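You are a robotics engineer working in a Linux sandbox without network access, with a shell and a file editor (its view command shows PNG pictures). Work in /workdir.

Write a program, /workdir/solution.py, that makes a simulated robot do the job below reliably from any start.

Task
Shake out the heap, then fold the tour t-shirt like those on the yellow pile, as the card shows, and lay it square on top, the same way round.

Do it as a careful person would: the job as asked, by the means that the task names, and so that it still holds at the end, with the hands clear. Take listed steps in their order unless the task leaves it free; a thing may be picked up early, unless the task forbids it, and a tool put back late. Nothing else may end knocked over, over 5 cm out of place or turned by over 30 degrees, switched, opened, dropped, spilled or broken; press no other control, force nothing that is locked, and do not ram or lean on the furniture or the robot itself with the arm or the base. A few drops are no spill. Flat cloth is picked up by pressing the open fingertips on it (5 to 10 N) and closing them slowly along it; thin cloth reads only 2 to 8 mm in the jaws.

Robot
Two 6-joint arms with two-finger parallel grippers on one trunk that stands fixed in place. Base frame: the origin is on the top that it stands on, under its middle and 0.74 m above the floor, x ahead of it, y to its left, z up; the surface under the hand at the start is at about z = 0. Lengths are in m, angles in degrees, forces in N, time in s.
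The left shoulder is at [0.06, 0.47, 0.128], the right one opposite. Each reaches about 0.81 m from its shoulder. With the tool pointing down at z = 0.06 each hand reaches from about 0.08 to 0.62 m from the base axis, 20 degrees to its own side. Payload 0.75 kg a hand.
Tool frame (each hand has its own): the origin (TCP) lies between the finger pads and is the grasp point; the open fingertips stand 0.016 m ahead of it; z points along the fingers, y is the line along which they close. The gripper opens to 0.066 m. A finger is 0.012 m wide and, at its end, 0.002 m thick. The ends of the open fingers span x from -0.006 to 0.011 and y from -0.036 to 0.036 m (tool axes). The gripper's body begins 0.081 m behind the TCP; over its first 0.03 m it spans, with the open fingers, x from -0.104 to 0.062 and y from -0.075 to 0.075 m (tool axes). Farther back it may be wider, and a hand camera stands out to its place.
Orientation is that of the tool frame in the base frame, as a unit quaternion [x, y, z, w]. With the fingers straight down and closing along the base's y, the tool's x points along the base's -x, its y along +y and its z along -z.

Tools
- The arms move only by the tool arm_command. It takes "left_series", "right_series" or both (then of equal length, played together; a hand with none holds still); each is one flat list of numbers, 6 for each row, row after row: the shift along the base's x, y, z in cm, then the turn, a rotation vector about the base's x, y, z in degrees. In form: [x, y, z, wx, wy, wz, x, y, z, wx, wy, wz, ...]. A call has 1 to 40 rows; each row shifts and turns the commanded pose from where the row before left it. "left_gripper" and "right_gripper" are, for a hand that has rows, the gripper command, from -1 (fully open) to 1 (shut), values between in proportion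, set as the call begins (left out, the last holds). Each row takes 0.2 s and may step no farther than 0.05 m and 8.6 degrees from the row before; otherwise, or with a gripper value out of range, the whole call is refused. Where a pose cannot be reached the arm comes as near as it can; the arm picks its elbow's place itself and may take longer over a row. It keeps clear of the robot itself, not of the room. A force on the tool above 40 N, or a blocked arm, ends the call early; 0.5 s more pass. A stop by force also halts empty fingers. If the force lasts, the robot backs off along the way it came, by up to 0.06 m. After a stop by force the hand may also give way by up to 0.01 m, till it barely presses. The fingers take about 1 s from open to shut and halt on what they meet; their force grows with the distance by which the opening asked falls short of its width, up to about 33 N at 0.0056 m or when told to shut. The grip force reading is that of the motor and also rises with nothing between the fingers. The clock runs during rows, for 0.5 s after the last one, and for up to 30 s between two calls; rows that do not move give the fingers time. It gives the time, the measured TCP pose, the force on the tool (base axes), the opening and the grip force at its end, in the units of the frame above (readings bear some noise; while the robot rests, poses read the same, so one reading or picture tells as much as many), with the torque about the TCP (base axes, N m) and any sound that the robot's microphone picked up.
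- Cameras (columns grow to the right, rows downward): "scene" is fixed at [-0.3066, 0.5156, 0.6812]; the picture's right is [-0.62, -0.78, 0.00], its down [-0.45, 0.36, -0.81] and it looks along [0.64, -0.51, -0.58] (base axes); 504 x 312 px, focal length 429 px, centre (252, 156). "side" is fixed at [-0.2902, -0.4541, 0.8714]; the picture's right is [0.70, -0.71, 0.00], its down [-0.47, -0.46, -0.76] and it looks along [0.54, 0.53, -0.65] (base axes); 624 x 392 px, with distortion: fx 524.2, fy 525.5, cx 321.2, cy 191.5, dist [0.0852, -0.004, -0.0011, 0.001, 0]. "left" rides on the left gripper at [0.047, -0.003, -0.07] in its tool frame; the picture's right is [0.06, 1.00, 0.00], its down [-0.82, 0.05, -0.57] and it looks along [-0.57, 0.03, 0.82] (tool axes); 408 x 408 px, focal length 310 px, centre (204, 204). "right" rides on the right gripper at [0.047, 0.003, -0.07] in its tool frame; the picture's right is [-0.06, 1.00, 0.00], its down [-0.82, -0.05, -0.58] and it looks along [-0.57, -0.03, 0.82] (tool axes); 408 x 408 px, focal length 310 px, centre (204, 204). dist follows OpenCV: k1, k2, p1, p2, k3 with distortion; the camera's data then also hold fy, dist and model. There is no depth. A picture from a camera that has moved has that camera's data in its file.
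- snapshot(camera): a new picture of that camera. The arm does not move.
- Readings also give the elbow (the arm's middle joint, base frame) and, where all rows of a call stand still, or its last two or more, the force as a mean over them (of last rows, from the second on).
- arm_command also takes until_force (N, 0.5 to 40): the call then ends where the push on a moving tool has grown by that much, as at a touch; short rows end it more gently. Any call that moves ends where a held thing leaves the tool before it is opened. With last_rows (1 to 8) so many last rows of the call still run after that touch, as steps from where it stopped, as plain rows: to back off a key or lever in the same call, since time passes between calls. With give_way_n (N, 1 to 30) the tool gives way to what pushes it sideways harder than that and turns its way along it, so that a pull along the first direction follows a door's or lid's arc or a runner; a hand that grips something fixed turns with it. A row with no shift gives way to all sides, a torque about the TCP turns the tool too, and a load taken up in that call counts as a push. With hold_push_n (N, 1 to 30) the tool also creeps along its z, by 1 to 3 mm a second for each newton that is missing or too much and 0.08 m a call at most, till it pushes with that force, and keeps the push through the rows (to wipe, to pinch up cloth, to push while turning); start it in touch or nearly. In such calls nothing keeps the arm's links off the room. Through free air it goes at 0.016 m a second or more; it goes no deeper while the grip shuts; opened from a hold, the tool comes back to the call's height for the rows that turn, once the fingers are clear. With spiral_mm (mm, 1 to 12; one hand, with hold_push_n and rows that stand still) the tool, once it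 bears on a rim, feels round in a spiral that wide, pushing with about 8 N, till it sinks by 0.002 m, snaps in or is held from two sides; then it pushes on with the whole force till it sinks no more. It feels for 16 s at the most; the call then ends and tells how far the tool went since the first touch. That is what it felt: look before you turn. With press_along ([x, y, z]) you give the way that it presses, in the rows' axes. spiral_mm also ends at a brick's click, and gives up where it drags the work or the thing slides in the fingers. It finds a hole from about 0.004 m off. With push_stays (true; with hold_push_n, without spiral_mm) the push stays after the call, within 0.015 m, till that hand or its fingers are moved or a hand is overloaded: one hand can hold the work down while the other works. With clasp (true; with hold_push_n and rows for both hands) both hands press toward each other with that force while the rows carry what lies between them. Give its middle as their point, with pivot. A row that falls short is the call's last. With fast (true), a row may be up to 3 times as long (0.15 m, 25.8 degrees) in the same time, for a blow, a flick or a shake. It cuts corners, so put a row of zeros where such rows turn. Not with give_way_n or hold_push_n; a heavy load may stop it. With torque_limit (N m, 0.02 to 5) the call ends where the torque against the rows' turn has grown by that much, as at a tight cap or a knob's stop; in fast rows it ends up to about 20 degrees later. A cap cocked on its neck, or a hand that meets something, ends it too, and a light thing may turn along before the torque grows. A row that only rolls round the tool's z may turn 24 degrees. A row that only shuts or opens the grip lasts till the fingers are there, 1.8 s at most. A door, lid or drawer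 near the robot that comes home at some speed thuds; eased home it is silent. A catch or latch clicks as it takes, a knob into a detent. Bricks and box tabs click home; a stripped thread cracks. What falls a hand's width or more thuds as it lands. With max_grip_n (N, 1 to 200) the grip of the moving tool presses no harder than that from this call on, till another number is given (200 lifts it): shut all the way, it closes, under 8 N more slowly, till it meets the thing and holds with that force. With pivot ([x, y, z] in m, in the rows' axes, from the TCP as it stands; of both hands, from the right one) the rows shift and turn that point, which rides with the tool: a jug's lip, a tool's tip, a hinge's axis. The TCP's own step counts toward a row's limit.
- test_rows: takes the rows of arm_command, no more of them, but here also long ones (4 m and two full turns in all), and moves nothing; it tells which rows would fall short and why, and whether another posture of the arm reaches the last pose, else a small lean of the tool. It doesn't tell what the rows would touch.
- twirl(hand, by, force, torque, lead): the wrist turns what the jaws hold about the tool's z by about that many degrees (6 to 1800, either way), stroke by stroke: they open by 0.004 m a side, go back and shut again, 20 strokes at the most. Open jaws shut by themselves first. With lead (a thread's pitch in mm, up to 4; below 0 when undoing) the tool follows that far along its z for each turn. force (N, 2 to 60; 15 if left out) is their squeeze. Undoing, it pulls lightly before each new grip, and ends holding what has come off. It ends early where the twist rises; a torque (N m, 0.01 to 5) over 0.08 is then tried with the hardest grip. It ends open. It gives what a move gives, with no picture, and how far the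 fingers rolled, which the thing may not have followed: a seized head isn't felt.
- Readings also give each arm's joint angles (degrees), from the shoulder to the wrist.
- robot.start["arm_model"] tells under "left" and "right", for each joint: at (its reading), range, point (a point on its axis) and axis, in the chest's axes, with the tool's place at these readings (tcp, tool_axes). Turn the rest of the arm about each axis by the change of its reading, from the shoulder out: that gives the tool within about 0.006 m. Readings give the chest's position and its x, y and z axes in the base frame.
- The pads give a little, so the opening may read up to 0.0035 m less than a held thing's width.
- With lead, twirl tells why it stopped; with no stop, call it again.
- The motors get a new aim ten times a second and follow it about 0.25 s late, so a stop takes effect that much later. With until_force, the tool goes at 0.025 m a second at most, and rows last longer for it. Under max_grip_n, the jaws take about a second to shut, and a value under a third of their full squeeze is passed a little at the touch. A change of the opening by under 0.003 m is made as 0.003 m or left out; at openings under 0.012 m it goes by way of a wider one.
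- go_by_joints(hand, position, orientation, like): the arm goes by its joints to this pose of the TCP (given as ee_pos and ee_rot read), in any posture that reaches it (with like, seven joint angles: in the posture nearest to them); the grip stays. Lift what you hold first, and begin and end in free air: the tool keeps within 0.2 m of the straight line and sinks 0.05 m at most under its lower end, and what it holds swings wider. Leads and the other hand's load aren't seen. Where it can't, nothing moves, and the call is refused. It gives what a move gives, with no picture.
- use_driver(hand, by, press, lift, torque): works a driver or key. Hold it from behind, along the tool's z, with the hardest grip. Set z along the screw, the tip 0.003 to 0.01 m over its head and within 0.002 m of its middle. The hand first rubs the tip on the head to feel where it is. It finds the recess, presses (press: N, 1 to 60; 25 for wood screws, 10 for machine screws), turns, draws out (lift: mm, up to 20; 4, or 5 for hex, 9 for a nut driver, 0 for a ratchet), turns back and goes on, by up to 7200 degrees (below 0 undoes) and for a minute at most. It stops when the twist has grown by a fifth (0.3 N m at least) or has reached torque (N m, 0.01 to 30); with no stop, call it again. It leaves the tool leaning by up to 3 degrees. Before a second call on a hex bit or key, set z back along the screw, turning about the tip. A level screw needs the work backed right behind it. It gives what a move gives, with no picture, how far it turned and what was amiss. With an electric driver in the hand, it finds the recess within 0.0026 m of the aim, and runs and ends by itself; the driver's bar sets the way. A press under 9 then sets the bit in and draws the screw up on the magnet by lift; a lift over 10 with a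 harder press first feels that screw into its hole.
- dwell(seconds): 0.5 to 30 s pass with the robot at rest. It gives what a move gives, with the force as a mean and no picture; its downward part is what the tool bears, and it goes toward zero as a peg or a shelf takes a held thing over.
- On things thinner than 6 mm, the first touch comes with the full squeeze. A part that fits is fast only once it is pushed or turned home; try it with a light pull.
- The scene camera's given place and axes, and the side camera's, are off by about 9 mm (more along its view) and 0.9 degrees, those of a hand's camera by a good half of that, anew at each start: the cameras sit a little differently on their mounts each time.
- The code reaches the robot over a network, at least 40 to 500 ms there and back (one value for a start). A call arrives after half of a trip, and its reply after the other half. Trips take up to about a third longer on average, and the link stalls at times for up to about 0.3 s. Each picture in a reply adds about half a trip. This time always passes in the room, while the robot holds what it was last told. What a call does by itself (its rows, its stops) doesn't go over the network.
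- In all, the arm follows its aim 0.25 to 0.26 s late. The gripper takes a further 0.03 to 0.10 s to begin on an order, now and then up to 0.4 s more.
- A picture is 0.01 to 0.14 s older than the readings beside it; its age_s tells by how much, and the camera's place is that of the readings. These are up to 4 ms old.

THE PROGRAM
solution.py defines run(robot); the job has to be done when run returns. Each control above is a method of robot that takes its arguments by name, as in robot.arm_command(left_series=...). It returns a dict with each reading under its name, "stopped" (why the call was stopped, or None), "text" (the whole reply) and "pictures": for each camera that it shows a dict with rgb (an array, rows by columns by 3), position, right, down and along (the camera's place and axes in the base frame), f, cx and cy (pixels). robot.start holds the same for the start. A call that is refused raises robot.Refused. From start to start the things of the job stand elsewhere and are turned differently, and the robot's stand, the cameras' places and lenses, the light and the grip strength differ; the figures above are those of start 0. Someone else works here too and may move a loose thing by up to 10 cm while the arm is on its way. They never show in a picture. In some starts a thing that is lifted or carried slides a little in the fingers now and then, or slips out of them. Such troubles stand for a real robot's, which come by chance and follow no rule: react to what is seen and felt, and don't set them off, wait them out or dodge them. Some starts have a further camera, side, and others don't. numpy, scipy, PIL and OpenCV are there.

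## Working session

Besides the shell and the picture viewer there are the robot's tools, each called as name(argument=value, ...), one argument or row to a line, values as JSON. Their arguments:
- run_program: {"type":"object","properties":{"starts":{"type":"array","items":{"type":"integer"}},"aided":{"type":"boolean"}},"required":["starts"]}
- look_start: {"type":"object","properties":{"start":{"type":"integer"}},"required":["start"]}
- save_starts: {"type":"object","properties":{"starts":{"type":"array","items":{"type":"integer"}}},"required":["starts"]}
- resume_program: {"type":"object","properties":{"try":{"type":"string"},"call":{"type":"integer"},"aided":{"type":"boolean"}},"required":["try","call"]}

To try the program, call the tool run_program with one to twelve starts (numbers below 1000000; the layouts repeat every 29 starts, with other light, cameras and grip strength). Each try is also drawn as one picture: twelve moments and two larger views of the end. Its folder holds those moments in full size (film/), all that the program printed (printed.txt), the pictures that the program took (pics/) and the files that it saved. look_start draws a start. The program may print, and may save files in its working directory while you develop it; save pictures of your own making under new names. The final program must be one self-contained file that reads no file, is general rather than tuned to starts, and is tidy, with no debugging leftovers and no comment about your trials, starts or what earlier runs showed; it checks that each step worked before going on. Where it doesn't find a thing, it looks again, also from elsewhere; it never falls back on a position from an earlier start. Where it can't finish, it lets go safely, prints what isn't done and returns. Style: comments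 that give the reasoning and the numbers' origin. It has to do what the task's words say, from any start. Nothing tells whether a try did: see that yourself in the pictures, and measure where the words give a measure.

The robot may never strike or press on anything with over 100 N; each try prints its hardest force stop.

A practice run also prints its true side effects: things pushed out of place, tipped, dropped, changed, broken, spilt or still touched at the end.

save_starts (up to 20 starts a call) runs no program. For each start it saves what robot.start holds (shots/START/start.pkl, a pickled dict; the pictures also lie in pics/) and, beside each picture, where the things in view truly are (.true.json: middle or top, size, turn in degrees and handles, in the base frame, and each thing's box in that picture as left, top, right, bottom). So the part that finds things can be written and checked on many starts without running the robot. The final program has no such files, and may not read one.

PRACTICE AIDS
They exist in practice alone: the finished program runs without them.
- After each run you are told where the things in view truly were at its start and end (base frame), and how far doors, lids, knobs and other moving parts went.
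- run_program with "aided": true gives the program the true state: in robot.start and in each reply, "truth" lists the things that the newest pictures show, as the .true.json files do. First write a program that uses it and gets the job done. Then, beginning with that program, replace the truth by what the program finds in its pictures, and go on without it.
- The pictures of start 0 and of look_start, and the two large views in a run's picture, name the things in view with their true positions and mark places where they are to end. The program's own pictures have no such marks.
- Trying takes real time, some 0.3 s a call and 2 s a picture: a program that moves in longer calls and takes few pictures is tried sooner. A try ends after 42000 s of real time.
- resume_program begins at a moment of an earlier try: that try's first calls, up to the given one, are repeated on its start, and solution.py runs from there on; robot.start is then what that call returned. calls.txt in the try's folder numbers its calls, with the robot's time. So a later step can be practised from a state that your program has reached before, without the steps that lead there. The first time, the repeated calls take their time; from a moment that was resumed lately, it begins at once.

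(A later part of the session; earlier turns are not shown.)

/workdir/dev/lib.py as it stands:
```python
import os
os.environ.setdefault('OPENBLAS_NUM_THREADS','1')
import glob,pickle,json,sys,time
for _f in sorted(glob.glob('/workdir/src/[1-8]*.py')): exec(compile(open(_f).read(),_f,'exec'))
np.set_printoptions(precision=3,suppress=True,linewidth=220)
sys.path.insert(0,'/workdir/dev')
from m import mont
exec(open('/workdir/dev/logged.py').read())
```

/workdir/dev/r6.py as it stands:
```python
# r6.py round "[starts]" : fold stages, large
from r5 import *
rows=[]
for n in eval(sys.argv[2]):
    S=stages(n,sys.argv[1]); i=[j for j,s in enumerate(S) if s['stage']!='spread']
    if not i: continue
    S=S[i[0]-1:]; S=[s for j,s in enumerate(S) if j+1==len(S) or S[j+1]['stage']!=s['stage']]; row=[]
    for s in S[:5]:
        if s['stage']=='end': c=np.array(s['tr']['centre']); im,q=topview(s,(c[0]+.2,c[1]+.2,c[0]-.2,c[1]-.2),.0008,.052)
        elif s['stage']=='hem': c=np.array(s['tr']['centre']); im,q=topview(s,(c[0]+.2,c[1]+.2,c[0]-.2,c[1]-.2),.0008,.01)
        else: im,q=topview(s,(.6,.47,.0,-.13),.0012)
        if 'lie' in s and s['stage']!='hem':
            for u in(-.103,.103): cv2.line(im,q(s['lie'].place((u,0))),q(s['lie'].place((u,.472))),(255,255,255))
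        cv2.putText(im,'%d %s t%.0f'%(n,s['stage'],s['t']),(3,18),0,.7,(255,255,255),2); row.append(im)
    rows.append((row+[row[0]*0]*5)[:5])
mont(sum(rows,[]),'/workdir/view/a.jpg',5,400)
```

```bash
cd /workdir/dev; cat cloth.py; cat fake.py
```

```text
"""Stand-in two-layer shirt (PBD, small steps)."""
import numpy as np, cv2
from scipy.spatial import Delaunay
from jit import *
# half pattern: u across, v from hem
PAT=dict(W=.168,L=.472,pit=.285,low=(.218,.272),tip=(.271,.365),sh=(.165,.437),neck=.063,front=.05,back=.015,print_v=.318)
def inpoly(P,pts):
    c=P.astype(np.float32)*1000
    return np.array([cv2.pointPolygonTest(c,(float(x*1000),float(y*1000)),True) for x,y in pts])/1000
def make_mesh(p=PAT,s=.018,layers=2):
    def seg(*k,ends=True):
        o=[]
        for a,b in zip(k,k[1:]):
            a,b=np.array(a),np.array(b); n=max(1,round(np.linalg.norm(b-a)/s)); o+=[a+(b-a)*i/n for i in range(n)]
        o.append(np.array(k[-1])); return np.array(o if ends else o[1:-1])
    m=lambda a:a[::-1]*[-1,1]
    side=seg((p['W'],0),(p['W'],p['pit']),p['low']); cuff=seg(p['low'],p['tip'],ends=False); top=seg(p['tip'],p['sh'],(p['neck'],p['L'])); hem=seg((-p['W'],0),(p['W'],0),ends=False)
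    uv=[];face=[];idx={};T=[];TF=[]
    for f,dep in ((1,p['front']),(-1,p['back'])) if layers==2 else ((1,p['back']),):
        n=round((2*p['neck']+dep)/s); t=np.pi*np.arange(1,n)/n
        neck=np.c_[p['neck']*np.cos(t),p['L']-dep*np.sin(t)] if f>0 else np.c_[np.linspace(1,-1,n+1)[1:-1]*p['neck'],p['L']-dep*np.sin(t)]
        parts=[(side,0),(cuff,f),(top,0),(neck,f),(m(top),0),(m(cuff),f),(m(side),0),(hem,f)]
        B=np.vstack([a for a,_ in parts]); fb=np.concatenate([[k]*len(a) for a,k in parts])
        g=np.array([((i+.5*(j%2))*s,j*s*.866) for j in range(1,40) for i in range(-20,20)]); g=g[inpoly(B,g)>.55*s]
        P=np.vstack([B,g]); ff=np.r_[fb,[f]*len(g)]
        for it in range(8):
            tri=Delaunay(P).simplices; tri=tri[inpoly(B,P[tri].mean(1))>1e-4]
            if it<7:
                S=np.zeros_like(P);C=np.zeros(len(P))
                for k in range(3): np.add.at(S,tri[:,k],P[tri].mean(1)); np.add.at(C,tri[:,k],1)
                P[len(B):]=(S/C[:,None])[len(B):]
        a,b=P[tri[:,1]]-P[tri[:,0]],P[tri[:,2]]-P[tri[:,0]]; fl=(a[:,0]*b[:,1]-a[:,1]*b[:,0])*f<0; tri[fl]=tri[fl][:,::-1]
        ids=[]
        for q,k in zip(P,ff):
            key=(round(q[0],5),round(q[1],5),k)
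            if key not in idx: idx[key]=len(uv); uv.append(q); face.append(k)
            ids.append(idx[key])
        T.append(np.array(ids)[tri]); TF+=[f]*len(tri)
    return np.array(uv),np.array(face),np.vstack(T),np.array(TF)
class Cloth:
    DT=1/1500; SUB=6
    def __init__(s,pat=PAT,c=.016,mu=.5,mut=.5,drag=1.5,h=.003,res=.015,layers=1):
        s.pat=pat; uv,face,T,TF=make_mesh(pat,res,layers); s.layers=layers; s.uv,s.face,s.T,s.TF=uv,face,T,TF; N=s.N=len(uv); s.h=h
        E={}
        for t,f in zip(T,TF):
            for k in range(3): E.setdefault((min(t[k],t[k-1]),max(t[k],t[k-1])),[]).append((t[k-2],f))
        Q=np.zeros((N,N)); cr=lambda a,b:abs(a[0]*b[1]-a[1]*b[0]); cot=lambda a,b:a@b/cr(a,b)
        for (a,b),o in E.items():
            if len(o)==2 and o[0][1]==o[1][1]:
                cc,d=o[0][0],o[1][0]; e0,e1,e2,e3,e4=uv[b]-uv[a],uv[cc]-uv[a],uv[d]-uv[a],uv[cc]-uv[b],uv[d]-uv[b]
                c1,c2,c3,c4=cot(e0,e1),cot(e0,e2),cot(-e0,e3),cot(-e0,e4); K=np.array([c3+c4,c1+c2,-c1-c3,-c2-c4]); ix=[a,b,cc,d]
                Q[np.ix_(ix,ix)]+=np.outer(K,K)/((cr(e0,e1)+cr(e0,e2))/2)
        s.area=sum(cr(uv[t[1]]-uv[t[0]],uv[t[2]]-uv[t[0]])/2 for t in T); Q/=s.area/N
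        qi,qj=np.nonzero(abs(Q)>1e-6); QP=arr(np.searchsorted(qi,np.arange(N+1))); QJ=arr(qj*3); QV=arr(Q[qi,qj])
        ed=np.array(list(E)); col=np.zeros(len(ed),int); used=[set() for _ in range(N)]
        for k,(a,b) in enumerate(ed):
            col[k]=min(set(range(30))-used[a]-used[b]); used[a].add(col[k]); used[b].add(col[k])
        ed=s.ed=ed[np.argsort(col,kind='stable')]; NE=len(ed); EA,EB=arr(ed[:,0]*3),arr(ed[:,1]*3); s.el=np.linalg.norm(uv[ed[:,0]]-uv[ed[:,1]],axis=1); EL=arr(s.el)
        X,P,V,A,NR,N0=[Arr((N,3)) for _ in range(6)]; TS=arr(np.repeat(TF*1.,3)); s.X,s.V=X,V; UV=arr(np.c_[uv,face*1.]); TT=arr(T*3); NT=len(T)
        MC=30000; CI=Arr((MC,4),'i'); CF=Arr((MC,10)); NC=s.NC=Arr(6,'i'); EP=Arr(300000,'i'); EM=Arr((NE,3)); EN=Arr(NE,'i'); H=Arr(1<<15,'i'); NX=Arr(N*3,'i'); ST=Arr(N*3,'i')
        PI=s.PI=Arr((200,4),'i'); PF=s.PF=Arr((200,12)); OB=s.OB=Arr((24,8)); BOX=s.BOX=Arr(8); PR=s.PR=arr(np.array([9.81*c**3,mu,mut,drag,.03,0.]))
        GH=s.GH=Arr((N,3)); OI=Arr(N*6,'i'); OF=Arr((N*6,8)); dt=s.DT; TB=dt*s.SUB; cell=.02
        cl=lambda x:toint((x+2.)*(1/cell))
        def pairs():
            ce=lambda x:toint((x+2.)*(1/(res+.006))); n=ivar(0)
            with For(0,1<<15) as i: H[i]=-1
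            with For(0,NE) as e:
                ia,ib=EA[e],EB[e]; x=(X.v(ia)+X.v(ib))*.5; EM.sv(e*3,x); c0=[ce(x[k]) for k in range(3)]
                with For(c0[0]-1,c0[0]+2) as i:
                  with For(c0[1]-1,c0[1]+2) as j:
                    kxy=(i&31)*1024+(j&31)*32
                    with For(c0[2]-1,c0[2]+2) as z:
                      nx=ivar(H[kxy+(z&31)])
                      with For(0,999) as it:
                        with If(nx<0): it.set(999)
                        skip(nx<0); p=ivar(nx); nx.set(EN[p]); r=EM.v(p*3)-x; skip(r.dot(r)>(res+.003)**2); ic,id_=EA[p],EB[p]
                        skip((ia==ic)|(ia==id_)|(ib==ic)|(ib==id_)|(n>149990)); EP[n*2]=e; EP[n*2,1]=p; n.set(n+1)
                k=(c0[0]&31)*1024+(c0[1]&31)*32+(c0[2]&31); EN[e]=H[k]; H[k]=e
            NC[4]=n
        def broad():
            with For(0,1<<15) as i: H[i]=-1
            with For(0,N*3,3) as i:
                x=X.v(i); k=(cl(x[0])&31)*1024+(cl(x[1])&31)*32+(cl(x[2])&31); NX[i]=H[k]; H[k]=i; NR.sv(i,Vec(0,0,0))
            n=ivar(0)
            with For(0,NT*3,3) as t:
                ia,ib,ic=TT[t],TT[t,1],TT[t,2]; a,b,c_=X.v(ia),X.v(ib),X.v(ic); e1,e2=b-a,c_-a; nn=e1.cross(e2); i2=1/(nn.dot(nn)+1e-16); nu=nn*sqrt(i2)
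                for j in(ia,ib,ic): NR.sv(j,NR.v(j)+nu)
                g1=e2.cross(nn)*i2; g2=nn.cross(e1)*i2; vt=(V.v(ia)+V.v(ib)+V.v(ic))*(1/3); mg=h+.002+fmin(sqrt(vt.dot(vt))*TB,.005)
                lo=[cl(fmin(fmin(a[k],b[k]),c_[k])-mg) for k in range(3)]; hi=[cl(fmax(fmax(a[k],b[k]),c_[k])+mg)+1 for k in range(3)]
                skip((hi[0]-lo[0]>6)|(hi[1]-lo[1]>6)|(hi[2]-lo[2]>6))
                with For(lo[0],hi[0]) as x:
                  with For(lo[1],hi[1]) as y:
                    kxy=(x&31)*1024+(y&31)*32
                    with For(lo[2],hi[2]) as z:
                      nx=ivar(H[kxy+(z&31)])
                      with For(0,999) as it:
                        with If(nx<0): it.set(999)
                        skip(nx<0); p=ivar(nx); nx.set(NX[p]); r=X.v(p)-a; u=r.dot(g1); v=r.dot(g2); w=1-u-v; d=r.dot(nu)
                        skip(fmin(fmin(fmin(u,v),w)+.12,mg-fabs(d))<0); skip((p==ia)|(p==ib)|(p==ic)|(n>=MC))
                        u=fmax(u,0);v=fmax(v,0);w=fmax(w,0); k=1/(u+v+w); u=u*k;v=v*k;w=w*k
                        q=r-e1*u-e2*v; ql=sqrt(q.dot(q))+1e-9; skip(ql>mg)
                        q=q*(1/ql); o=n*4; CI[o]=p;CI[o,1]=ia;CI[o,2]=ib;CI[o,3]=ic; o=n*10; CF.sv(o,q); CF[o,3]=1.; CF.sv(o,Vec(-w,-u,-v),4); CF[o,7]=1/(1+u*u+v*v+w*w)
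                        CF[o,8]=h; n.set(n+1)
            with For(0,NC[4]*2,2) as e:
                e1,e2=EP[e],EP[e,1]; ia,ib,ic,id_=EA[e1],EB[e1],EA[e2],EB[e2]; a,c_=X.v(ia),X.v(ic); d1,d2,r=X.v(ib)-a,X.v(id_)-c_,a-c_
                aa,bb,ee,cc,ff=d1.dot(d1),d1.dot(d2),d2.dot(d2),d1.dot(r),d2.dot(r); den=1/(aa*ee-bb*bb+1e-12); u=(bb*ff-cc*ee)*den; v=(aa*ff-bb*cc)*den
                skip(fmin(fmin(u,1-u),fmin(v,1-v))<-.05); q=r+d1*u-d2*v; ql=sqrt(q.dot(q))+1e-9; skip((ql>h+.003)|(n>=MC))
                o=n*4; CI[o]=ia;CI[o,1]=ib;CI[o,2]=ic;CI[o,3]=id_; o=n*10; CF.sv(o,q*(1/ql)); CF[o,3]=1-u; CF.sv(o,Vec(u,v-1,-v),4); CF[o,7]=1/(2-2*u*(1-u)-2*v*(1-v)); CF[o,8]=h*.8; n.set(n+1)
            NC[0]=n; m=ivar(0)
            with For(0,N*3,3) as i:
                x=X.v(i); v=V.v(i); nr=NR.v(i); nr=nr*(1/sqrt(nr.dot(nr)+1e-6)); N0.sv(i,nr); vn=v.dot(nr); A.sv(i,nr*(vn*(fabs(vn)+.1)*PR[3]*-1.)+Vec(0,0,-9.81)-v*.3)
                def add(nv,dist,mu_):
                    with If((dist<.012)&(m<N*6)):
                        OI[m]=i; o=m*8; OF.sv(o,nv); OF[o,3]=x.dot(nv)-fmax(dist,-.001); OF[o,4]=mu_; m.set(m+1)
                add(Vec(0,0,1),x[2]-h/2,PR[2])
                with For(0,NC[2]*8,8) as o:
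                    r=x-OB.v(o); ax=OB.v(o,3); r=r-ax*clamp(r.dot(ax)*OB[o,7],0,1); d=sqrt(r.dot(r))+1e-9; add(r*(1/d),d-OB[o,6],.3)
                rx_,ry_=x[0]-BOX[0],x[1]-BOX[1]; lu,lv=rx_*BOX[2]+ry_*BOX[3],ry_*BOX[2]-rx_*BOX[3]
                du,dv,dz=lu-clamp(lu,-BOX[4],BOX[4]),lv-clamp(lv,-BOX[5],BOX[5]),fmax(x[2]-BOX[6],1e-5); d=sqrt(du*du+dv*dv+dz*dz)
                add(Vec(du*BOX[2]-dv*BOX[3],du*BOX[3]+dv*BOX[2],dz)*(1/d),d-.012-h/2,PR[1])
            NC[3]=m
        AB=Arr((N,3))
        def bend():
            with For(0,N) as i:
                f=Vec(0,0,0).var()
                with For(QP[i],QP[i,1]) as k: f.set(f+X.v(QJ[k])*QV[k])
                j=i*3; AB.sv(j,A.v(j)-f*PR[0])
        def sub():
            with For(0,N*3) as i:
                x=X[i]; P[i]=x; X[i]=x+(V[i]+AB[i]*dt)*dt
            with For(0,NE) as e:
                a,b=EA[e],EB[e]; xa,xb=X.v(a),X.v(b); d=xb-xa; k=1-EL[e]/sqrt(d.dot(d)+1e-12); d=d*(fmax(k,k*.15)*.5); X.sv(a,xa+d); X.sv(b,xb-d)
            with For(0,NC[1]) as e:
                o=e*4; ix=[PI[o,k] for k in range(3)]; o=e*12; w=PF.v(o); tg=PF.v(o,3)+PF.v(o,6); PF.sv(o,tg,3)
                d=(tg-X.v(ix[0])*w[0]-X.v(ix[1])*w[1]-X.v(ix[2])*w[2]); d=d*(fmin(1,.003/sqrt(d.dot(d)+1e-12))/w.dot(w))
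                for k in range(3): X.sv(ix[k],X.v(ix[k])+d*w[k])
            with For(0,NC[0]) as e:
                o=e*4; ix=[CI[o,k] for k in range(4)]; o=e*10; nv=CF.v(o); w=[CF[o,3+k] for k in range(4)]; xs=[X.v(j) for j in ix]
                r=xs[0]*w[0]+xs[1]*w[1]+xs[2]*w[2]+xs[3]*w[3]; pen=CF[o,8]-r.dot(nv); skip(pen<0)
                dv=r-(P.v(ix[0])*w[0]+P.v(ix[1])*w[1]+P.v(ix[2])*w[2]+P.v(ix[3])*w[3]); dn=dv.dot(nv); dv=dv-nv*dn
                pen=fmin(pen,fmax(-dn,0)+pen*pen*(.15/h)); d=(nv*pen-dv*fmin(1,PR[1]*pen/sqrt(dv.dot(dv)+1e-18)))*CF[o,7]
                for k in range(4): X.sv(ix[k],xs[k]+d*w[k])
            with For(0,NC[3]) as e:
                i=OI[e]; o=e*8; x=X.v(i); nv=OF.v(o); pen=OF[o,3]-x.dot(nv); skip(pen<0)
                dv=x-P.v(i); dn=dv.dot(nv); dv=dv-nv*dn; pen=fmin(pen,fmax(-dn,0)+1e-4); X.sv(i,x+nv*pen-dv*fmin(1,OF[o,4]*pen/sqrt(dv.dot(dv)+1e-18)))
            with For(0,N*3) as i: V[i]=clamp((X[i]-P[i])*(1/dt),-3,3)
        def damp():
            with For(0,NE) as e:
                a,b=EA[e],EB[e]; va,vb=V.v(a),V.v(b); d=(vb-va)*PR[4]; V.sv(a,va+d); V.sv(b,vb-d)
        kp=kernel(pairs); s.nb=0; kb,k1,k2,k3=kernel(broad),kernel(bend),kernel(sub),kernel(damp)
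        def block():
            if s.nb%3==0: kp()
            kb(); s.nb+=1
            for _ in range(s.SUB//2): k1();k2();k2()
            k3()
        s.block=block; BOX.np[:]=[9,9,1,0,.1,.1,.03,0]
        near=lambda q:int(np.argmin(np.linalg.norm(uv-q,axis=1)+abs(face)))
        s.corners=[near((-pat['W'],0)),near((pat['W'],0)),near(pat['tip']),near((-pat['tip'][0],pat['tip'][1]))]; s.neckv=[near((k*pat['neck'],pat['L'])) for k in(-1,1)]
        s.flat()
    @property
    def x(s): return s.X.np
    def flat(s,hem=(.28,-.03),phi=90,up=1):
        a=np.array([np.cos(np.radians(phi)),np.sin(np.radians(phi))]); r=np.array([a[1],-a[0]])*up
        s.x[:,:2]=hem+s.uv[:,:1]*r+s.uv[:,1:]*a; s.x[:,2]=s.h*(1.1+.55*s.face*up); s.V.np[:]=0
    def pins(s,tri,w,now,to,n):
        k=len(tri); s.NC.np[1]=k
        if k: s.PI.np[:k,:3]=s.T[tri]*3; s.PF.np[:k,:3]=w; s.PF.np[:k,3:6]=now; s.PF.np[:k,6:9]=(to-now)/(n*s.SUB)
    def run(s,n):
        for _ in range(n): s.block()
    def cast(s,a,b):
        """triangles that the segment a-b crosses: index, weights, share of the way"""
        t=s.x[s.T].astype(float); d=b-a; e1,e2=t[:,1]-t[:,0],t[:,2]-t[:,0]; p=np.cross(d,e2); det=(e1*p).sum(1)+1e-18; r=a-t[:,0]
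        u=(r*p).sum(1)/det; q=np.cross(r,e1); v=q@d/det; k=(e2*q).sum(1)/det; ok=np.nonzero((u>=0)&(v>=0)&(u+v<=1)&(k>=0)&(k<=1))[0]
        return ok,np.c_[1-u-v,u,v][ok],k[ok]
    def crossings(s):
        from scipy.spatial import cKDTree
        x=s.x.astype(float); L=cKDTree(x[s.ed].mean(1)).sparse_distance_matrix(cKDTree(x[s.T].mean(1)),.02,output_type='ndarray'); e,T=s.ed[L['i']],s.T[L['j']]
        ok=~(e[:,:,None]==T[:,None]).any((1,2)); e,t=x[e[ok]],x[T[ok]]; d=e[:,1]-e[:,0]; e1,e2=t[:,1]-t[:,0],t[:,2]-t[:,0]; p=np.cross(d,e2); det=(e1*p).sum(1)+1e-18; r=e[:,0]-t[:,0]
        u=(r*p).sum(1)/det; q=np.cross(r,e1); v=(q*d).sum(1)/det; k=(e2*q).sum(1)/det
        hit=(u>0)&(v>0)&(u+v<1)&(k>0)&(k<1); s.hit=np.r_[s.ed[L['i']][ok][hit].ravel(),T[ok][hit].ravel()]; return int(hit.sum())
def make_raster(W,H,MV=12000,MT=16000):
    VX=Arr((MV,3)); TR=Arr((MT,3),'i'); NN=Arr(4,'i'); Z=Arr(W*H); ID=Arr(W*H,'i'); BU=Arr(W*H); BV=Arr(W*H); SZ=Arr(2)
    @kernel
    def k():
        with For(0,NN[0]) as t:
            o=t*3; a,b,c=VX.v(TR[o]),VX.v(TR[o,1]),VX.v(TR[o,2]); skip(fmin(fmin(a[2],b[2]),c[2])<=0)
            e1,e2=b-a,c-a; det=e1[0]*e2[1]-e1[1]*e2[0]; skip(fabs(det)<1e-6); det=1/det
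            lo=[toint(clamp(fmin(fmin(a[j],b[j]),c[j])+.999,0,SZ[j])) for j in(0,1)]; hi=[toint(clamp(fmax(fmax(a[j],b[j]),c[j])+1,0,SZ[j])) for j in(0,1)]
            with For(lo[1],hi[1]) as y:
                ry=tofloat(y)-a[1]; row=y*NN[1]
                with For(lo[0],hi[0]) as x:
                    rx=tofloat(x)-a[0]; u=(rx*e2[1]-ry*e2[0])*det; v=(ry*e1[0]-rx*e1[1])*det; skip(fmin(fmin(u,v),1-u-v)<-1e-5)
                    z=a[2]+e1[2]*u+e2[2]*v; p=row+x; skip(z<Z[p]); Z[p]=z; ID[p]=t; BU[p]=u*b[2]/z; BV[p]=v*c[2]/z
    def raster(px,iz,T,w,h):
        VX.np[:len(px),:2]=px; VX.np[:len(px),2]=iz; TR.np[:len(T)]=T*3; NN.np[:2]=len(T),w; SZ.np[:]=w,h; Z.np[:w*h]=0; ID.np[:w*h]=-1; k()
        return [a.np[:w*h].reshape(h,w).copy() for a in(ID,BU,BV,Z)]
    return raster
raster=make_raster(1300,900)
def normals(x,T):
    n=np.cross(x[T[:,1]]-x[T[:,0]],x[T[:,2]]-x[T[:,0]]); return n/(np.linalg.norm(n,axis=1,keepdims=True)+1e-12)
def quick(c,R=np.array([[0,-1,0],[-1,0,0],[0,0,-1.]]),centre=(.3,.15,0),sc=450,size=300):
    p=(c.x-centre)@R.T; ID,u,v,z=raster(p[:,:2]*sc+size/2,100-p[:,2],c.T,size,size); n=normals(c.x,c.T)@R.T
    sh=.35+.65*abs(n@np.array([.35,.35,.87])); col=np.where((c.TF>0)[:,None],[40,190,250],[90,220,170])*sh[:,None]; col[n[:,2]>0]=col[n[:,2]>0]*[3,.5,.5]
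    im=np.where((ID>=0)[...,None],col[ID].clip(0,255),60).astype(np.uint8)
    for k,i in enumerate(c.corners): cv2.circle(im,tuple((p[i,:2]*sc+size/2).astype(int).tolist()),3,(0,0,255) if k<2 else (255,255,255),-1)
    return im
if __name__=='__main__':
    import time; from m import mont
    import sys; c=Cloth(**eval('dict(%s)'%sys.argv[1])); print(c.N,len(c.T),c.area); ims=[]; S=np.array([[0,-1,0],[0,0,-1],[1.,0,0]])
    def show(): ims.extend([quick(c),quick(c,S,(.3,.15,.3))]); print(c.NC.np,c.crossings(),abs(c.V.np).max(),c.x[:,2].max(),time.time()-t0)
    t0=time.time(); c.run(125); show()
    def carry(p,way):
        tri,w,_=c.cast(np.r_[p,1],np.r_[p,-1]); now=(c.x[c.T[tri]]*w[...,None]).sum(1)
        for d,T in way:
            n=int(T*250); c.pins(tri,w,now,now+d,n); c.run(n); now=now+d
        c.NC.np[1]=0
    carry((.3,.2),[((0,0,.45),1.2),((0,0,0),1)]); show(); c.run(400); show()
    carry(c.x[c.corners[0],:2]*.93+c.x[:,:2].mean(0)*.07,[((0,0,.6),1.5)]+[((0,.1,0),.2),((0,-.1,0),.2)]*3+[((0,0,0),1)]); show(); c.run(400); show()
    c.flat(); carry((.42,0.),[((-.04,0,.03),.5),((-.04,0,-.025),.5)]); c.run(200); show()
    mont(ims,'/workdir/view/a.jpg',4,300)
"""Fake robot round the stand-in cloth."""
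from lib import *
from cloth import Cloth,raster,normals,PAT
from scipy.spatial.transform import Slerp
class Refused(Exception): pass
def box(c,R,h):
    v=np.array([[i,j,k] for i in(-1,1) for j in(-1,1) for k in(-1,1)])*h@R.T+c
    return v,np.array([[0,1,3],[0,3,2],[4,6,7],[4,7,5],[0,4,5],[0,5,1],[2,3,7],[2,7,6],[0,2,6],[0,6,4],[1,5,7],[1,7,3]])
def rod(a,b,r):
    z=unit(b-a); x=unit(np.cross(z,[.3,.1,1.01])); return box((a+b)/2,np.c_[x,np.cross(z,x),z],[r,r,length(b-a)/2])
def things(n):
    d={}
    for f in sorted(glob.glob(f'/workdir/shots/{n}/pics/*.true.json')):
        for t in json.load(open(f))['things']:
            k=t['name']
            if k not in d or (k.startswith('folded') and t['centre'][2]>d[k]['centre'][2]): d[k]=t
    r=np.random.default_rng(n)
    if 'folding card' not in d: d['folding card']=dict(name='folding card',centre=[r.uniform(.59,.64),r.uniform(-.13,.06),.133] if n!=22 else [-.4,0,.133],yaw=r.uniform(-100,-80))
    return d
def segdist(a,b,c,d):
    t=np.linspace(0,1,7)[:,None]; p=a+(b-a)*t; r=p-c; e=d-c; return length(r-np.clip(r@e/(e@e+1e-12),0,1)[:,None]*e).min()
class Fake:
    Refused=Refused
    def __init__(s,n,seed=0,aided=True,side=True,film=False,flat=None,miss=0,**kw):
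        s.rng=rng=np.random.default_rng(seed*100+n); s.st=st=pickle.load(open(f'/workdir/shots/{n}/start.pkl','rb')); s.th=things(n); s.aided=aided; s.miss=miss
        s.c=c=kw.get("cloth") or Cloth(**kw); s.t=0; s.lat=.15; s.warn={}; s.grabs=[]; s.film=[] if film else None; s.tf=0
        p=s.th['folded tour t-shirt']; s.pile=np.array(p['centre'][:2]),p['yaw']; k=s.th['folding card']; s.card=np.array(k['centre'][:2]),k['yaw']
        c.BOX.np[:7]=[*s.pile[0],*toward(p['yaw'])[:2],.10-.012,.115-.012,.04-.012]
        s.cmd={h:(np.array(st[h+'_ee_pos']),Rotation.from_quat(st[h+'_ee_rot']).as_matrix()) for h in HANDS}
        s.q={h:joints(h,*s.cmd[h]) for h in HANDS}; s.hist={h:[s.q[h]]*8 for h in HANDS}; s.w={h:.066 for h in HANDS}; s.wt=dict(s.w); s.pin={h:None for h in HANDS}; s.f={h:0 for h in HANDS}
        s.now={h:links(h,s.q[h]) for h in HANDS}
        g=cv2.resize(rng.normal(size=(60,700)).astype(np.float32),(1400,1400),interpolation=cv2.INTER_CUBIC); s.woodtex=1+.035*g.T
        s.cast={k:np.exp(rng.normal(size=3)*.03)*rng.uniform(.8,1.15) for k in('left','right','scene','side')}
        s.cams=[k for k in st['pictures'] if side or k!='side']
        if flat is not None: c.flat(*flat); c.run(30)
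        else:
            hc=np.array(s.th['tour t-shirt']['centre'][:2]); c.flat((0,0),rng.uniform(0,360),rng.choice([-1,1])); i=rng.integers(len(c.T)); c.x[:,:2]+=hc-c.x[c.T[i],:2].mean(0); bx=c.BOX.np[0]; c.BOX.np[0]=9
            tri,w,_=c.cast(np.r_[hc,1],np.r_[hc,-1]); now=(c.x[c.T[tri]]*w[...,None]).sum(1)
            for d,T in(((0,0,.55),1),((0,0,0),1.),((0,0,-.43),.8)):
                m=int(T*250); c.pins(tri,w,now,now+d,m); c.run(m); now=now+d
            c.NC.np[1]=0; c.run(150); c.x[:,:2]+=hc-c.x[:,:2].mean(0); c.BOX.np[0]=bx
        s.start=s.reply(); s.start['pictures']={k:s.picture(k) for k in s.cams}
    def truth(s):
        c=s.c; x=c.x.astype(float); m=np.zeros((400,400),np.uint8)
        for t in np.round((x[c.T][...,:2]-x[:,:2].mean(0))*500+200).astype(np.int32): cv2.fillConvexPoly(m,t,1)
        return [dict(name='tour t-shirt',centre=x.mean(0).tolist(),top_z=x[:,2].max(),own_corners=x[c.corners].tolist(),neck=x[c.neckv].mean(0).tolist(),lies_open=m.sum()*4e-6/(c.area/c.layers))]+[s.th[k] for k in('folded tour t-shirt','folding card')]
    def reply(s):
        r={'time_s':round(s.t,1),'stopped':None,'text':'','pictures':{},'left_joint angles':[0]*7,'right_joint angles':[0]*7}
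        for h in HANDS:
            _,_,p,R=s.now[h]; r[h+'_ee_pos']=p.tolist(); r[h+'_ee_rot']=Rotation.from_matrix(R).as_quat().tolist(); r[h+'_force']=[0,0,s.f[h]]
            r[h+'_width']=max(s.w[h],0 if s.pin[h] is None else .002); r[h+'_gripper_force']=25. if s.w[h]<.001 else 0.
        if s.aided: r['truth']=s.truth()
        return r
    def note(s,k,v):
        if v>s.warn.get(k,(0,))[0]: s.warn[k]=(round(float(v),3),round(s.t,1))
    def caps(s,h):
        e,w,p,R=s.now[h]; L=lambda *v:p+R@v
        return [(SHOULDER[h],e,.04),(e,w,.035),(w,L(0,0,-.11),.04),(L(0,-.055,-.1),L(0,.055,-.1),.022),(L(.045,0,-.075),L(-.085,0,-.1),.02),(L(0,0,-.07),L(0,0,-.01),.012)]
    def check(s):
        C={h:s.caps(h) for h in HANDS}; R=rz(s.card[1])
        for h in HANDS:
            for i,(a,b,r) in enumerate(C[h]):
                if i: s.note(h+' post',r+.025-segdist(a,b,np.zeros(3),UP)); s.note(h+' table',r-min(a[2],b[2]))
                if i>2: s.note(h+' own base',r+.07-segdist(a,b,SHOULDER[h]*[1,1,0],SHOULDER[h]))
                p=(np.linspace(a,b,4)-at(s.card[0],0))@R; d=np.c_[abs(p[:,0])-.21,(abs(p[:,1])-.0965*(1-p[:,2]/.265))*.94,p[:,2]-.265]; s.note(h+' card',r-length(np.maximum(d,0)).min())
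        for a,b,r in C['left'][1:]:
            for c,d,q in C['right'][1:]: s.note('arms',r+q-segdist(a,b,c,d))
    def grab(s,h):
        _,_,p,R=s.now[h]; w=s.w[h]; c=s.c; got=[]
        for x in(-.003,.007):
            for y in(-1,1): got.append(c.cast(p+R@[x,y*w/2,-.03],p+R@[x,y*w/2,TIP+.003])[:2])
            got.append(c.cast(p+R@[x,-w/2,.006],p+R@[x,w/2,.006])[:2])
        if sum(len(g[0]) for g in got)==0 or p[2]<.03:
            for x in(-.003,.007):
                for y in np.linspace(0,1,8)[::-1]:
                    g=[c.cast(p+R@[x,k*y*w/2,-.03],p+R@[x,k*y*w/2,TIP+.003])[:2] for k in(-1,1)]
                    if sum(len(a[0]) for a in g):
                        if y<1: got+=g
                        break
        tri=np.concatenate([g[0] for g in got])[:60]; W=np.vstack([g[1] for g in got])[:60]
        if len(tri):
            u=(c.uv[c.T[tri]]*W[...,None]).sum(1); from scipy.cluster.hierarchy import fclusterdata
            g=fclusterdata(np.vstack([u,u[:1]]),.06,'distance')[:-1]; s.grabs.append('%s%s'%(h[0].upper(),''.join('(%d,%d)'%tuple(u[g==k].mean(0)*100) for k in set(g))))
        if len(tri) and s.rng.random()>=s.miss: s.pin[h]=[tri,W,((c.x[c.T[tri]]*W[...,None]).sum(1)-p)@R,w]
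    def pinpos(s,h):
        tri,W,l,w0=s.pin[h]; _,_,p,R=s.now[h]; k=s.w[h]/w0; k2=.15+.85*k
        q=np.c_[l[:,0],l[:,1]*k2,TIP-.002+(l[:,2]-TIP+.002)*(.7+.3*k)]@R.T+p; q[:,2]=np.maximum(q[:,2],.002); return q
    def step(s,aim=None):
        c=s.c; old={h:s.pinpos(h) for h in HANDS if s.pin[h]}
        for h in HANDS:
            s.hist[h]=s.hist[h][1:]+[aim[h] if aim and h in aim else s.hist[h][-1]]; s.q[h]=s.q[h]+(s.hist[h][0]-s.q[h])*.18
            e,w,p,R=links(h,s.q[h]); s.w[h]+=np.clip(s.wt[h]-s.w[h],-.00132,.00132); low=(p+fingertips(R,s.w[h]))[:,2].min()
            s.f[h]=max(-low,0)*1700; s.note(h+' force',s.f[h]-20); s.now[h]=e,w,p+UP*max(-low,0),R
            if s.pin[h] and s.wt[h]>.004 and s.w[h]>.012: s.pin[h]=None; s.damp=12
        H=[h for h in HANDS if s.pin[h]]
        if H: c.pins(np.concatenate([s.pin[h][0] for h in H]),np.vstack([s.pin[h][1] for h in H]),np.vstack([old[h] for h in H]),np.vstack([s.pinpos(h) for h in H]),5)
        else: c.NC.np[1]=0
        if len(H)==2:
            a,b=[(c.uv[c.T[s.pin[h][0]]]*s.pin[h][1][...,None]).sum(1) for h in H]; s.note('overstretch',length(s.now['left'][2]-s.now['right'][2])-length(a[:,None]-b).min()-.03)
        ob=[(np.zeros(3),UP,.025),(np.zeros(3),UP*.001,.05),(at(SHOULDER['left'],-.02),at(SHOULDER['left'],.03),.085)]+[k for h in HANDS for k in s.caps(h)[2:5]]
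        R=rz(s.card[1]); ob+=[(at(s.card[0],z)-R[:,0]*.18,at(s.card[0],z)+R[:,0]*.18,r) for z,r in((.02,.085),(.12,.05),(.2,.025))]
        for i,(a,b,r) in enumerate(ob): c.OB.np[i]=[*a,*(b-a),r,1/((b-a)@(b-a))]
        c.NC.np[2]=len(ob)
        if getattr(s,'damp',0)>0:
            s.damp-=1; v=c.V.np; v*=np.minimum(1,.12/(length(v)+1e-9))[:,None]; c.PR.np[5]=0
            if not H:
                for _ in range(4): c.run(1); v*=np.minimum(1,.12/(length(v)+1e-9))[:,None]
                c.run(1); s.t+=.02; s.awake=25; return
        if H or abs(c.V.np).mean()>.0015 or s.t<.1 or getattr(s,'awake',0)>0: c.run(5); s.awake=25 if H else getattr(s,'awake',0)-1
        s.t+=.02
        if s.film is not None and s.t>s.tf and(H or s.awake>0): s.tf=s.t+s.fdt; s.film.append(s.overview())
    fdt=1.0
    def overview(s):
        ims=[]
        for pos,look in(((.3,.1,1.25),(.3001,.1,0)),((-.8,.1,.55),(.3,.1,.25))):
            z=unit(np.subtract(look,pos)); x=np.array([0,-1.,0]); im=s.render(np.array(pos),np.c_[x,np.cross(z,x),z],300,120,85,240,170,None); ims.append(im[...,::-1].clip(0,255).astype(np.uint8))
        im=np.vstack(ims); cv2.putText(im,'%.1f'%s.t,(2,12),0,.45,(255,255,255),1); return im
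    def idle(s,T):
        for _ in range(round(T/.02)): s.step()
    def arm_command(s,fast=False,**k):
        rows={h:np.reshape(k[h+'_series'],(-1,6)) for h in HANDS if h+'_series' in k}; n={len(r) for r in rows.values()}
        if len(n)!=1 or not 1<=max(n)<=40: raise Refused('rows')
        for h,r in rows.items():
            if length(r[:,:3]).max()>5*(3 if fast else 1) or length(r[:,3:]).max()>8.6*(3 if fast else 1): raise Refused('step')
            if h+'_gripper' in k:
                if abs(k[h+'_gripper'])>1: raise Refused('grip')
                s.wt[h]=(1-k[h+'_gripper'])*.033
                if s.wt[h]<.004 and s.w[h]>.01 and not s.pin[h]: s.grab(h)
        for i in range(max(n)):
            a={h:s.hist[h][-1] for h in rows}; b={}
            for h,r in rows.items():
                s.cmd[h]=s.cmd[h][0]+r[i,:3]/100,turn(r[i,3:])@s.cmd[h][1]; q=joints(h,*s.cmd[h]); b[h]=np.clip(q,JOINT_LOW,JOINT_HIGH)
                s.note(h+' short',length(links(h,b[h])[2]-s.cmd[h][0])-.003); s.note(h+' limit',abs(b[h]-q).max()); s.note(h+' jump',abs(b[h]-a[h]).max()-45)
            for j in range(10): s.step({h:a[h]+(b[h]-a[h])*(j+1)/10 for h in rows})
            s.check()
        s.idle(.5); r=s.reply(); s.idle(s.lat); return r
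    def snapshot(s,camera):
        r={'pictures':{camera:s.picture(camera)}}
        if s.aided: r['truth']=s.truth()
        s.idle(s.lat*1.5); return r
    def picture(s,k):
        d=dict(s.st['pictures'][k]); d.pop('dist',None); d.pop('fy',None)
        if k in HANDS:
            _,_,p,R=s.now[k]; d['position']=p+R@MOUNT[k][0]; d['right'],d['down'],d['along']=(R@MOUNT[k][1]).T
        u,_,vt=np.linalg.svd(np.column_stack([d['right'],d['down'],d['along']])); h,w=d['rgb'].shape[:2]
        im=s.render(np.array(d['position']),u@vt,d['f'],d['cx'],d['cy'],w,h,k)
        d['rgb']=(blur(im*s.cast[k],.7)+s.rng.normal(size=im.shape)*1.5).clip(0,255).astype(np.uint8); return d
    def render(s,pos,R,f,cx,cy,w,h,cam):
        c=s.c; parts=[(c.x.astype(float),c.T)]; Rp=rz(s.pile[1]); Rc=rz(s.card[1]); C=at(s.card[0],0)
        parts.append(box(at(s.pile[0],.02),Rp,[.099,.115,.02]))
        parts.append((np.array([[i*.21,j*.0965,0 if j else .265] for j in(-1,0,1) for i in(-1,1)])@Rc.T+C,np.array([[0,1,3],[0,3,2],[2,3,5],[2,5,4]])))
        parts+=[rod(np.zeros(3),UP*.7,.018),rod(np.zeros(3),UP*.04,.042)]
        for k in HANDS:
            e,wr,p,A=s.now[k]; parts+=[rod(at(SHOULDER[k],0),at(SHOULDER[k],.1),.075),rod(SHOULDER[k],e,.03),rod(e,wr,.025)]
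            if k!=cam: parts+=[rod(wr,p-A[:,2]*.1,.03),box(p-A[:,2]*.1,A,[.025,.07,.018]),box(p+A@[-.02,0,-.095],A,[.08,.02,.018])]
            for y in(-1,1):
                o=max(s.w[k],.002)/2; parts.append((np.array([[-.004,y*o,TIP],[.008,y*o,TIP],[.016,y*o,-.05],[-.02,y*o,-.05],[0,y*(o+.025),-.05]])@A.T+p,np.array([[0,1,2],[0,2,3],[1,2,4],[0,1,4],[0,3,4]])))
        off=np.cumsum([0]+[len(v) for v,_ in parts]); X=np.vstack([v for v,_ in parts]); T=np.vstack([t+o for (_,t),o in zip(parts,off)]); kind=np.concatenate([[i]*len(t) for i,(_,t) in enumerate(parts)])
        p=(X-pos)@R; iz=np.where(p[:,2]>.005,1/np.maximum(p[:,2],.005),-1); ID,u,v,z=raster(p[:,:2]*f*abs(iz)[:,None]+[cx-.5,cy-.5],iz,T,w,h)
        yy,xx=np.mgrid[:h,:w]; d=np.dstack([(xx-cx+.5)/f,(yy-cy+.5)/f,np.ones((h,w))])@R.T; g=pos+d*(-pos[2]/np.minimum(d[...,2],-1e-4))[...,None]
        on=(g[...,0]>-.08)&(g[...,0]<.72)&(g[...,1]>-.85)&(g[...,1]<.55)
        im=np.where(on[...,None],cv2.remap(s.woodtex,((g[...,0]+.2)*900).astype(np.float32),((g[...,1]+.9)*900).astype(np.float32),1)[...,None]*[168,122,80],[95.,84,78])
        m=ID>=0; t=ID[m]; W=np.c_[1-u[m]-v[m],u[m],v[m]]; fn=normals(X,T); vn=np.zeros_like(X)
        for j in range(3): np.add.at(vn,c.T[:,j],fn[:len(c.T)])
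        k=kind[t]; col=np.tile([42.,40,40],(len(t),1)); n=fn[t]; cl=k==0; tc=c.T[t[cl]]; n[cl]=unit(unit((unit(vn)[tc]*W[cl,:,None]).sum(1))+.7*n[cl]); n*=-np.sign((n*d[m]).sum(1))[:,None]
        Y=np.array([198.,136,48]); col[k<2]=Y; col[k==2]=[215,205,200]
        def ink(sel,r,ok):
            i=np.nonzero(sel)[0]; col[i[ok&(r<.04)]]=[70,55,45]; col[i[ok&(r<.012)]]=[215,195,165]
        uv=(c.uv[tc]*W[cl,:,None]).sum(1); out=(fn[t[cl]]*d[m][cl]).sum(1)<0; ink(cl,length(uv-[0,c.pat['print_v']]),(c.TF[t[cl]]>0)&out); col[np.nonzero(cl)[0][~out]]*=1-.2*(c.layers-1)
        P=((X[T[t[k==1]]]*W[k==1,:,None]).sum(1)-at(s.pile[0],0))@Rp; ink(k==1,length(P[:,:2]-[0,-.032]),P[:,2]>.039)
        im[m]=col*(.5+.5*np.maximum(n@unit([.25,.3,.9]),0))[:,None]
        return im
```

```bash
cd /workdir/dev; python3 rl.py 009; python3 r6.py 009 "[0,21,2]"
```

```text
== 0 wall 81 min sim 235: cal(1517,0.29) 22:P[l8.7] L[ 0.21] m0.27 40:P[l3.1] 55:P[r3.7] L[ 0.66] L[ 0.67] m0.61 82:P[l5.3] 94:P[r2.5] L[ 0.62] 115:P[l4.0] L[ 0.87] m0.77 144:P[l6.8 r6.2] L[ 0.92] m0.82 167:P[l7.7 r4.0] L[side1 0.74] 186:P[l5.9 r6.5] L[side- 0.57] 200:P[l3.1 r4.0] L[hem 0.32] 221:P[l2.8 r5.9] L[end 0.24]
== 1 wall 74 min sim 218: cal(1601,0.27) 26:P[l9.6] L[ 0.24] m0.21 45:P[l6.3] 58:P[r3.3] L[ 0.38] m0.26 79:P[l3.7] 94:P[r3.3] L[ 0.64] m0.64^ 114:P[l3.7 r2.6] L[ 0.70] m0.29 135:P[l4.8] 152:P[r3.3] L[ 0.67] m0.61 176:P[l4.4 r4.1] L[ 0.86] m0.85^ 203:P[l5.2 r7.4] L[ 0.92] m0.83^
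== 2 wall 76 min sim 226: cal(1737,0.24) 24:P[l9.2] L[ 0.25] m0.24 46:P[l7.0] 58:P[r4.3] L[ 0.53] L[ 0.54] m0.48 84:P[l3.5 r3.0] L[ 0.94] m1.09^ 113:P[l3.2 r4.3] L[ 0.91] m0.88 135:P[l4.3 r2.0] L[side1 0.75] 154:P[l6.5 r2.0] STOP(stopped in row 4 (left hand): the held t) T(stopped in row 4 (left hand): the held t) L[side- 0.75] 173:P[l4.0 r2.0] L[side- 0.58] 186:P[l2.0 r2.7] L[hem 0.33] 206:P[l2.0 r4.0] L[end 0.32]
== 3 wall 77 min sim 219: cal(1762,0.28) 27:P[l10.6] L[ 0.23] m0.27 50:P[l4.3] 66:P[r6.8] L[ 0.67] 89:P[l4.1] L[ 0.76] m0.55^ 115:P[l4.5 r4.3] L[ 0.80] m0.72^ 141:P[l3.2 r2.5] L[ 0.88] m0.75^ 162:P[l3.2] 174:P[r5.6] L[ 0.63] L[ 0.64] m0.60^ 205:P[l4.5 r3.8] L[ 0.68] m0.32
== 5 wall 75 min sim 218: cal(1648,0.26) 26:P[l8.8] L[ 0.23] m0.24 45:P[l4.7] 62:P[r6.7] L[ 0.46] m0.35 90:P[l4.0] 102:P[r3.0] L[ 0.66] m0.56 128:P[l4.7] 140:P[r3.7] L[ 0.70] m0.71 164:P[l4.5 r2.2] L[ 0.77] m0.39^ 189:P[l6.3] 205:P[r7.0] L[ 0.58] m0.52
== 6 wall 79 min sim 227: cal(1457,0.37) 25:P[l9.6] L[ 0.24] m0.23 46:P[l3.4] 62:P[r4.8] L[ 0.67] 82:P[l3.6] L[ 0.74] m0.40^ 108:P[l4.3 r2.6] L[ 0.94] m0.98^ REACH 131:P[l3.6 r3.6] L[ 0.87] m0.67 152:P[l5.5] 164:P[r2.9] L[ 0.66] 184:P[l3.4] L[ 0.88] m0.87^ 207:P[l4.6 r1.9] L[ 0.94] m1.02^
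== 8 wall 78 min sim 215: cal(1564,0.30) 24:P[l9.9] L[ 0.21] m0.20 46:P[l6.1] 62:P[r6.3] L[ 0.73] L[ 0.74] m0.74 92:P[l5.3] 103:P[r3.2] L[ 0.67] 121:P[l4.1] L[ 0.84] m0.75 141:P[l5.4] 157:P[r5.6] L[ 0.61] 178:P[l6.0] L[ 0.69] m0.31^ 200:P[l6.0 r3.6] L[ 0.90] m0.88^
== 11 wall 74 min sim 211: cal(1552,0.30) 23:P[l8.0] L[ 0.26] m0.29 44:P[l6.5] 60:P[r6.1] L[ 0.67] m0.63 83:P[l4.2 r3.4] L[ 0.70] m0.69 107:P[l2.7 r4.2] L[ 0.78] m0.57 131:P[l4.6 r6.5] L[ 0.77] m0.74^ 158:P[l3.4 r4.2] L[ 0.85] m0.68 178:P[l6.1] 194:P[r3.4] L[ 0.70] m0.64
== 18 wall 71 min sim 202: cal(1626,0.26) 23:P[l9.4] L[ 0.24] m0.22 44:P[l5.4] 52:P[r66.0] T(the cloth is out of reach) L[ 0.38] m0.33 64:P[l4.3] 77:P[r3.9] L[ 0.47] m0.38^ 100:P[l6.1] 116:P[r3.6] L[ 0.66] m0.60 140:P[l3.6] 152:P[r2.2] L[ 0.65] m0.36 176:P[l4.6] 189:P[r2.0] L[ 0.63] m0.56
== 21 wall 81 min sim 237: cal(1370,0.31) 23:P[l9.7] L[ 0.22] m0.27 42:P[l4.2] 58:P[r5.5] L[ 0.61] L[ 0.61] m0.51 82:P[l2.9] 98:P[r4.6] L[ 0.56] 120:P[l4.6] L[ 0.86] m0.61 145:P[l7.2 r3.6] L[ 0.93] m0.97 166:P[l2.5 r3.6] L[side1 0.76] 185:P[l7.9 r5.7] L[side- 0.60] 198:P[l2.2 r4.8] L[hem 0.33] 218:P[l2.3 r4.6] L[end 0.31]
== 23 wall 63 min sim 201: cal(1663,0.33) 25:P[l9.7] L[ 0.21] m0.26 44:P[l5.0] 60:P[r6.7] L[ 0.57] m0.38 86:P[l5.3] 98:P[r2.9] L[ 0.70] m0.75 REACH 118:P[l0.0] T(the cloth is not held) L[ 0.70] m0.75 REACH 129:P[l0.0] T(the cloth is not held) L[ 0.70] m0.75 REACH 141:P[l3.4] 153:P[r2.5] L[ 0.66] m0.46 175:P[l4.2] 187:P[r2.5] L[ 0.61] m0.62^
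== 28 wall 72 min sim 208: cal(1621,0.27) 22:P[l8.9] L[ 0.25] m0.25 39:P[l3.8] 55:P[r5.7] L[ 0.65] m0.64 74:P[l3.0 r4.9] L[ 0.74] m0.35^ 94:P[l6.2 r6.7] L[ 0.82] m0.60^ 118:P[l4.9] 134:P[r3.0] L[ 0.66] m0.75 156:P[l4.9 r2.7] L[ 0.73] m0.37^ 184:P[l2.7] 196:P[r1.9] L[ 0.49] m0.34
```

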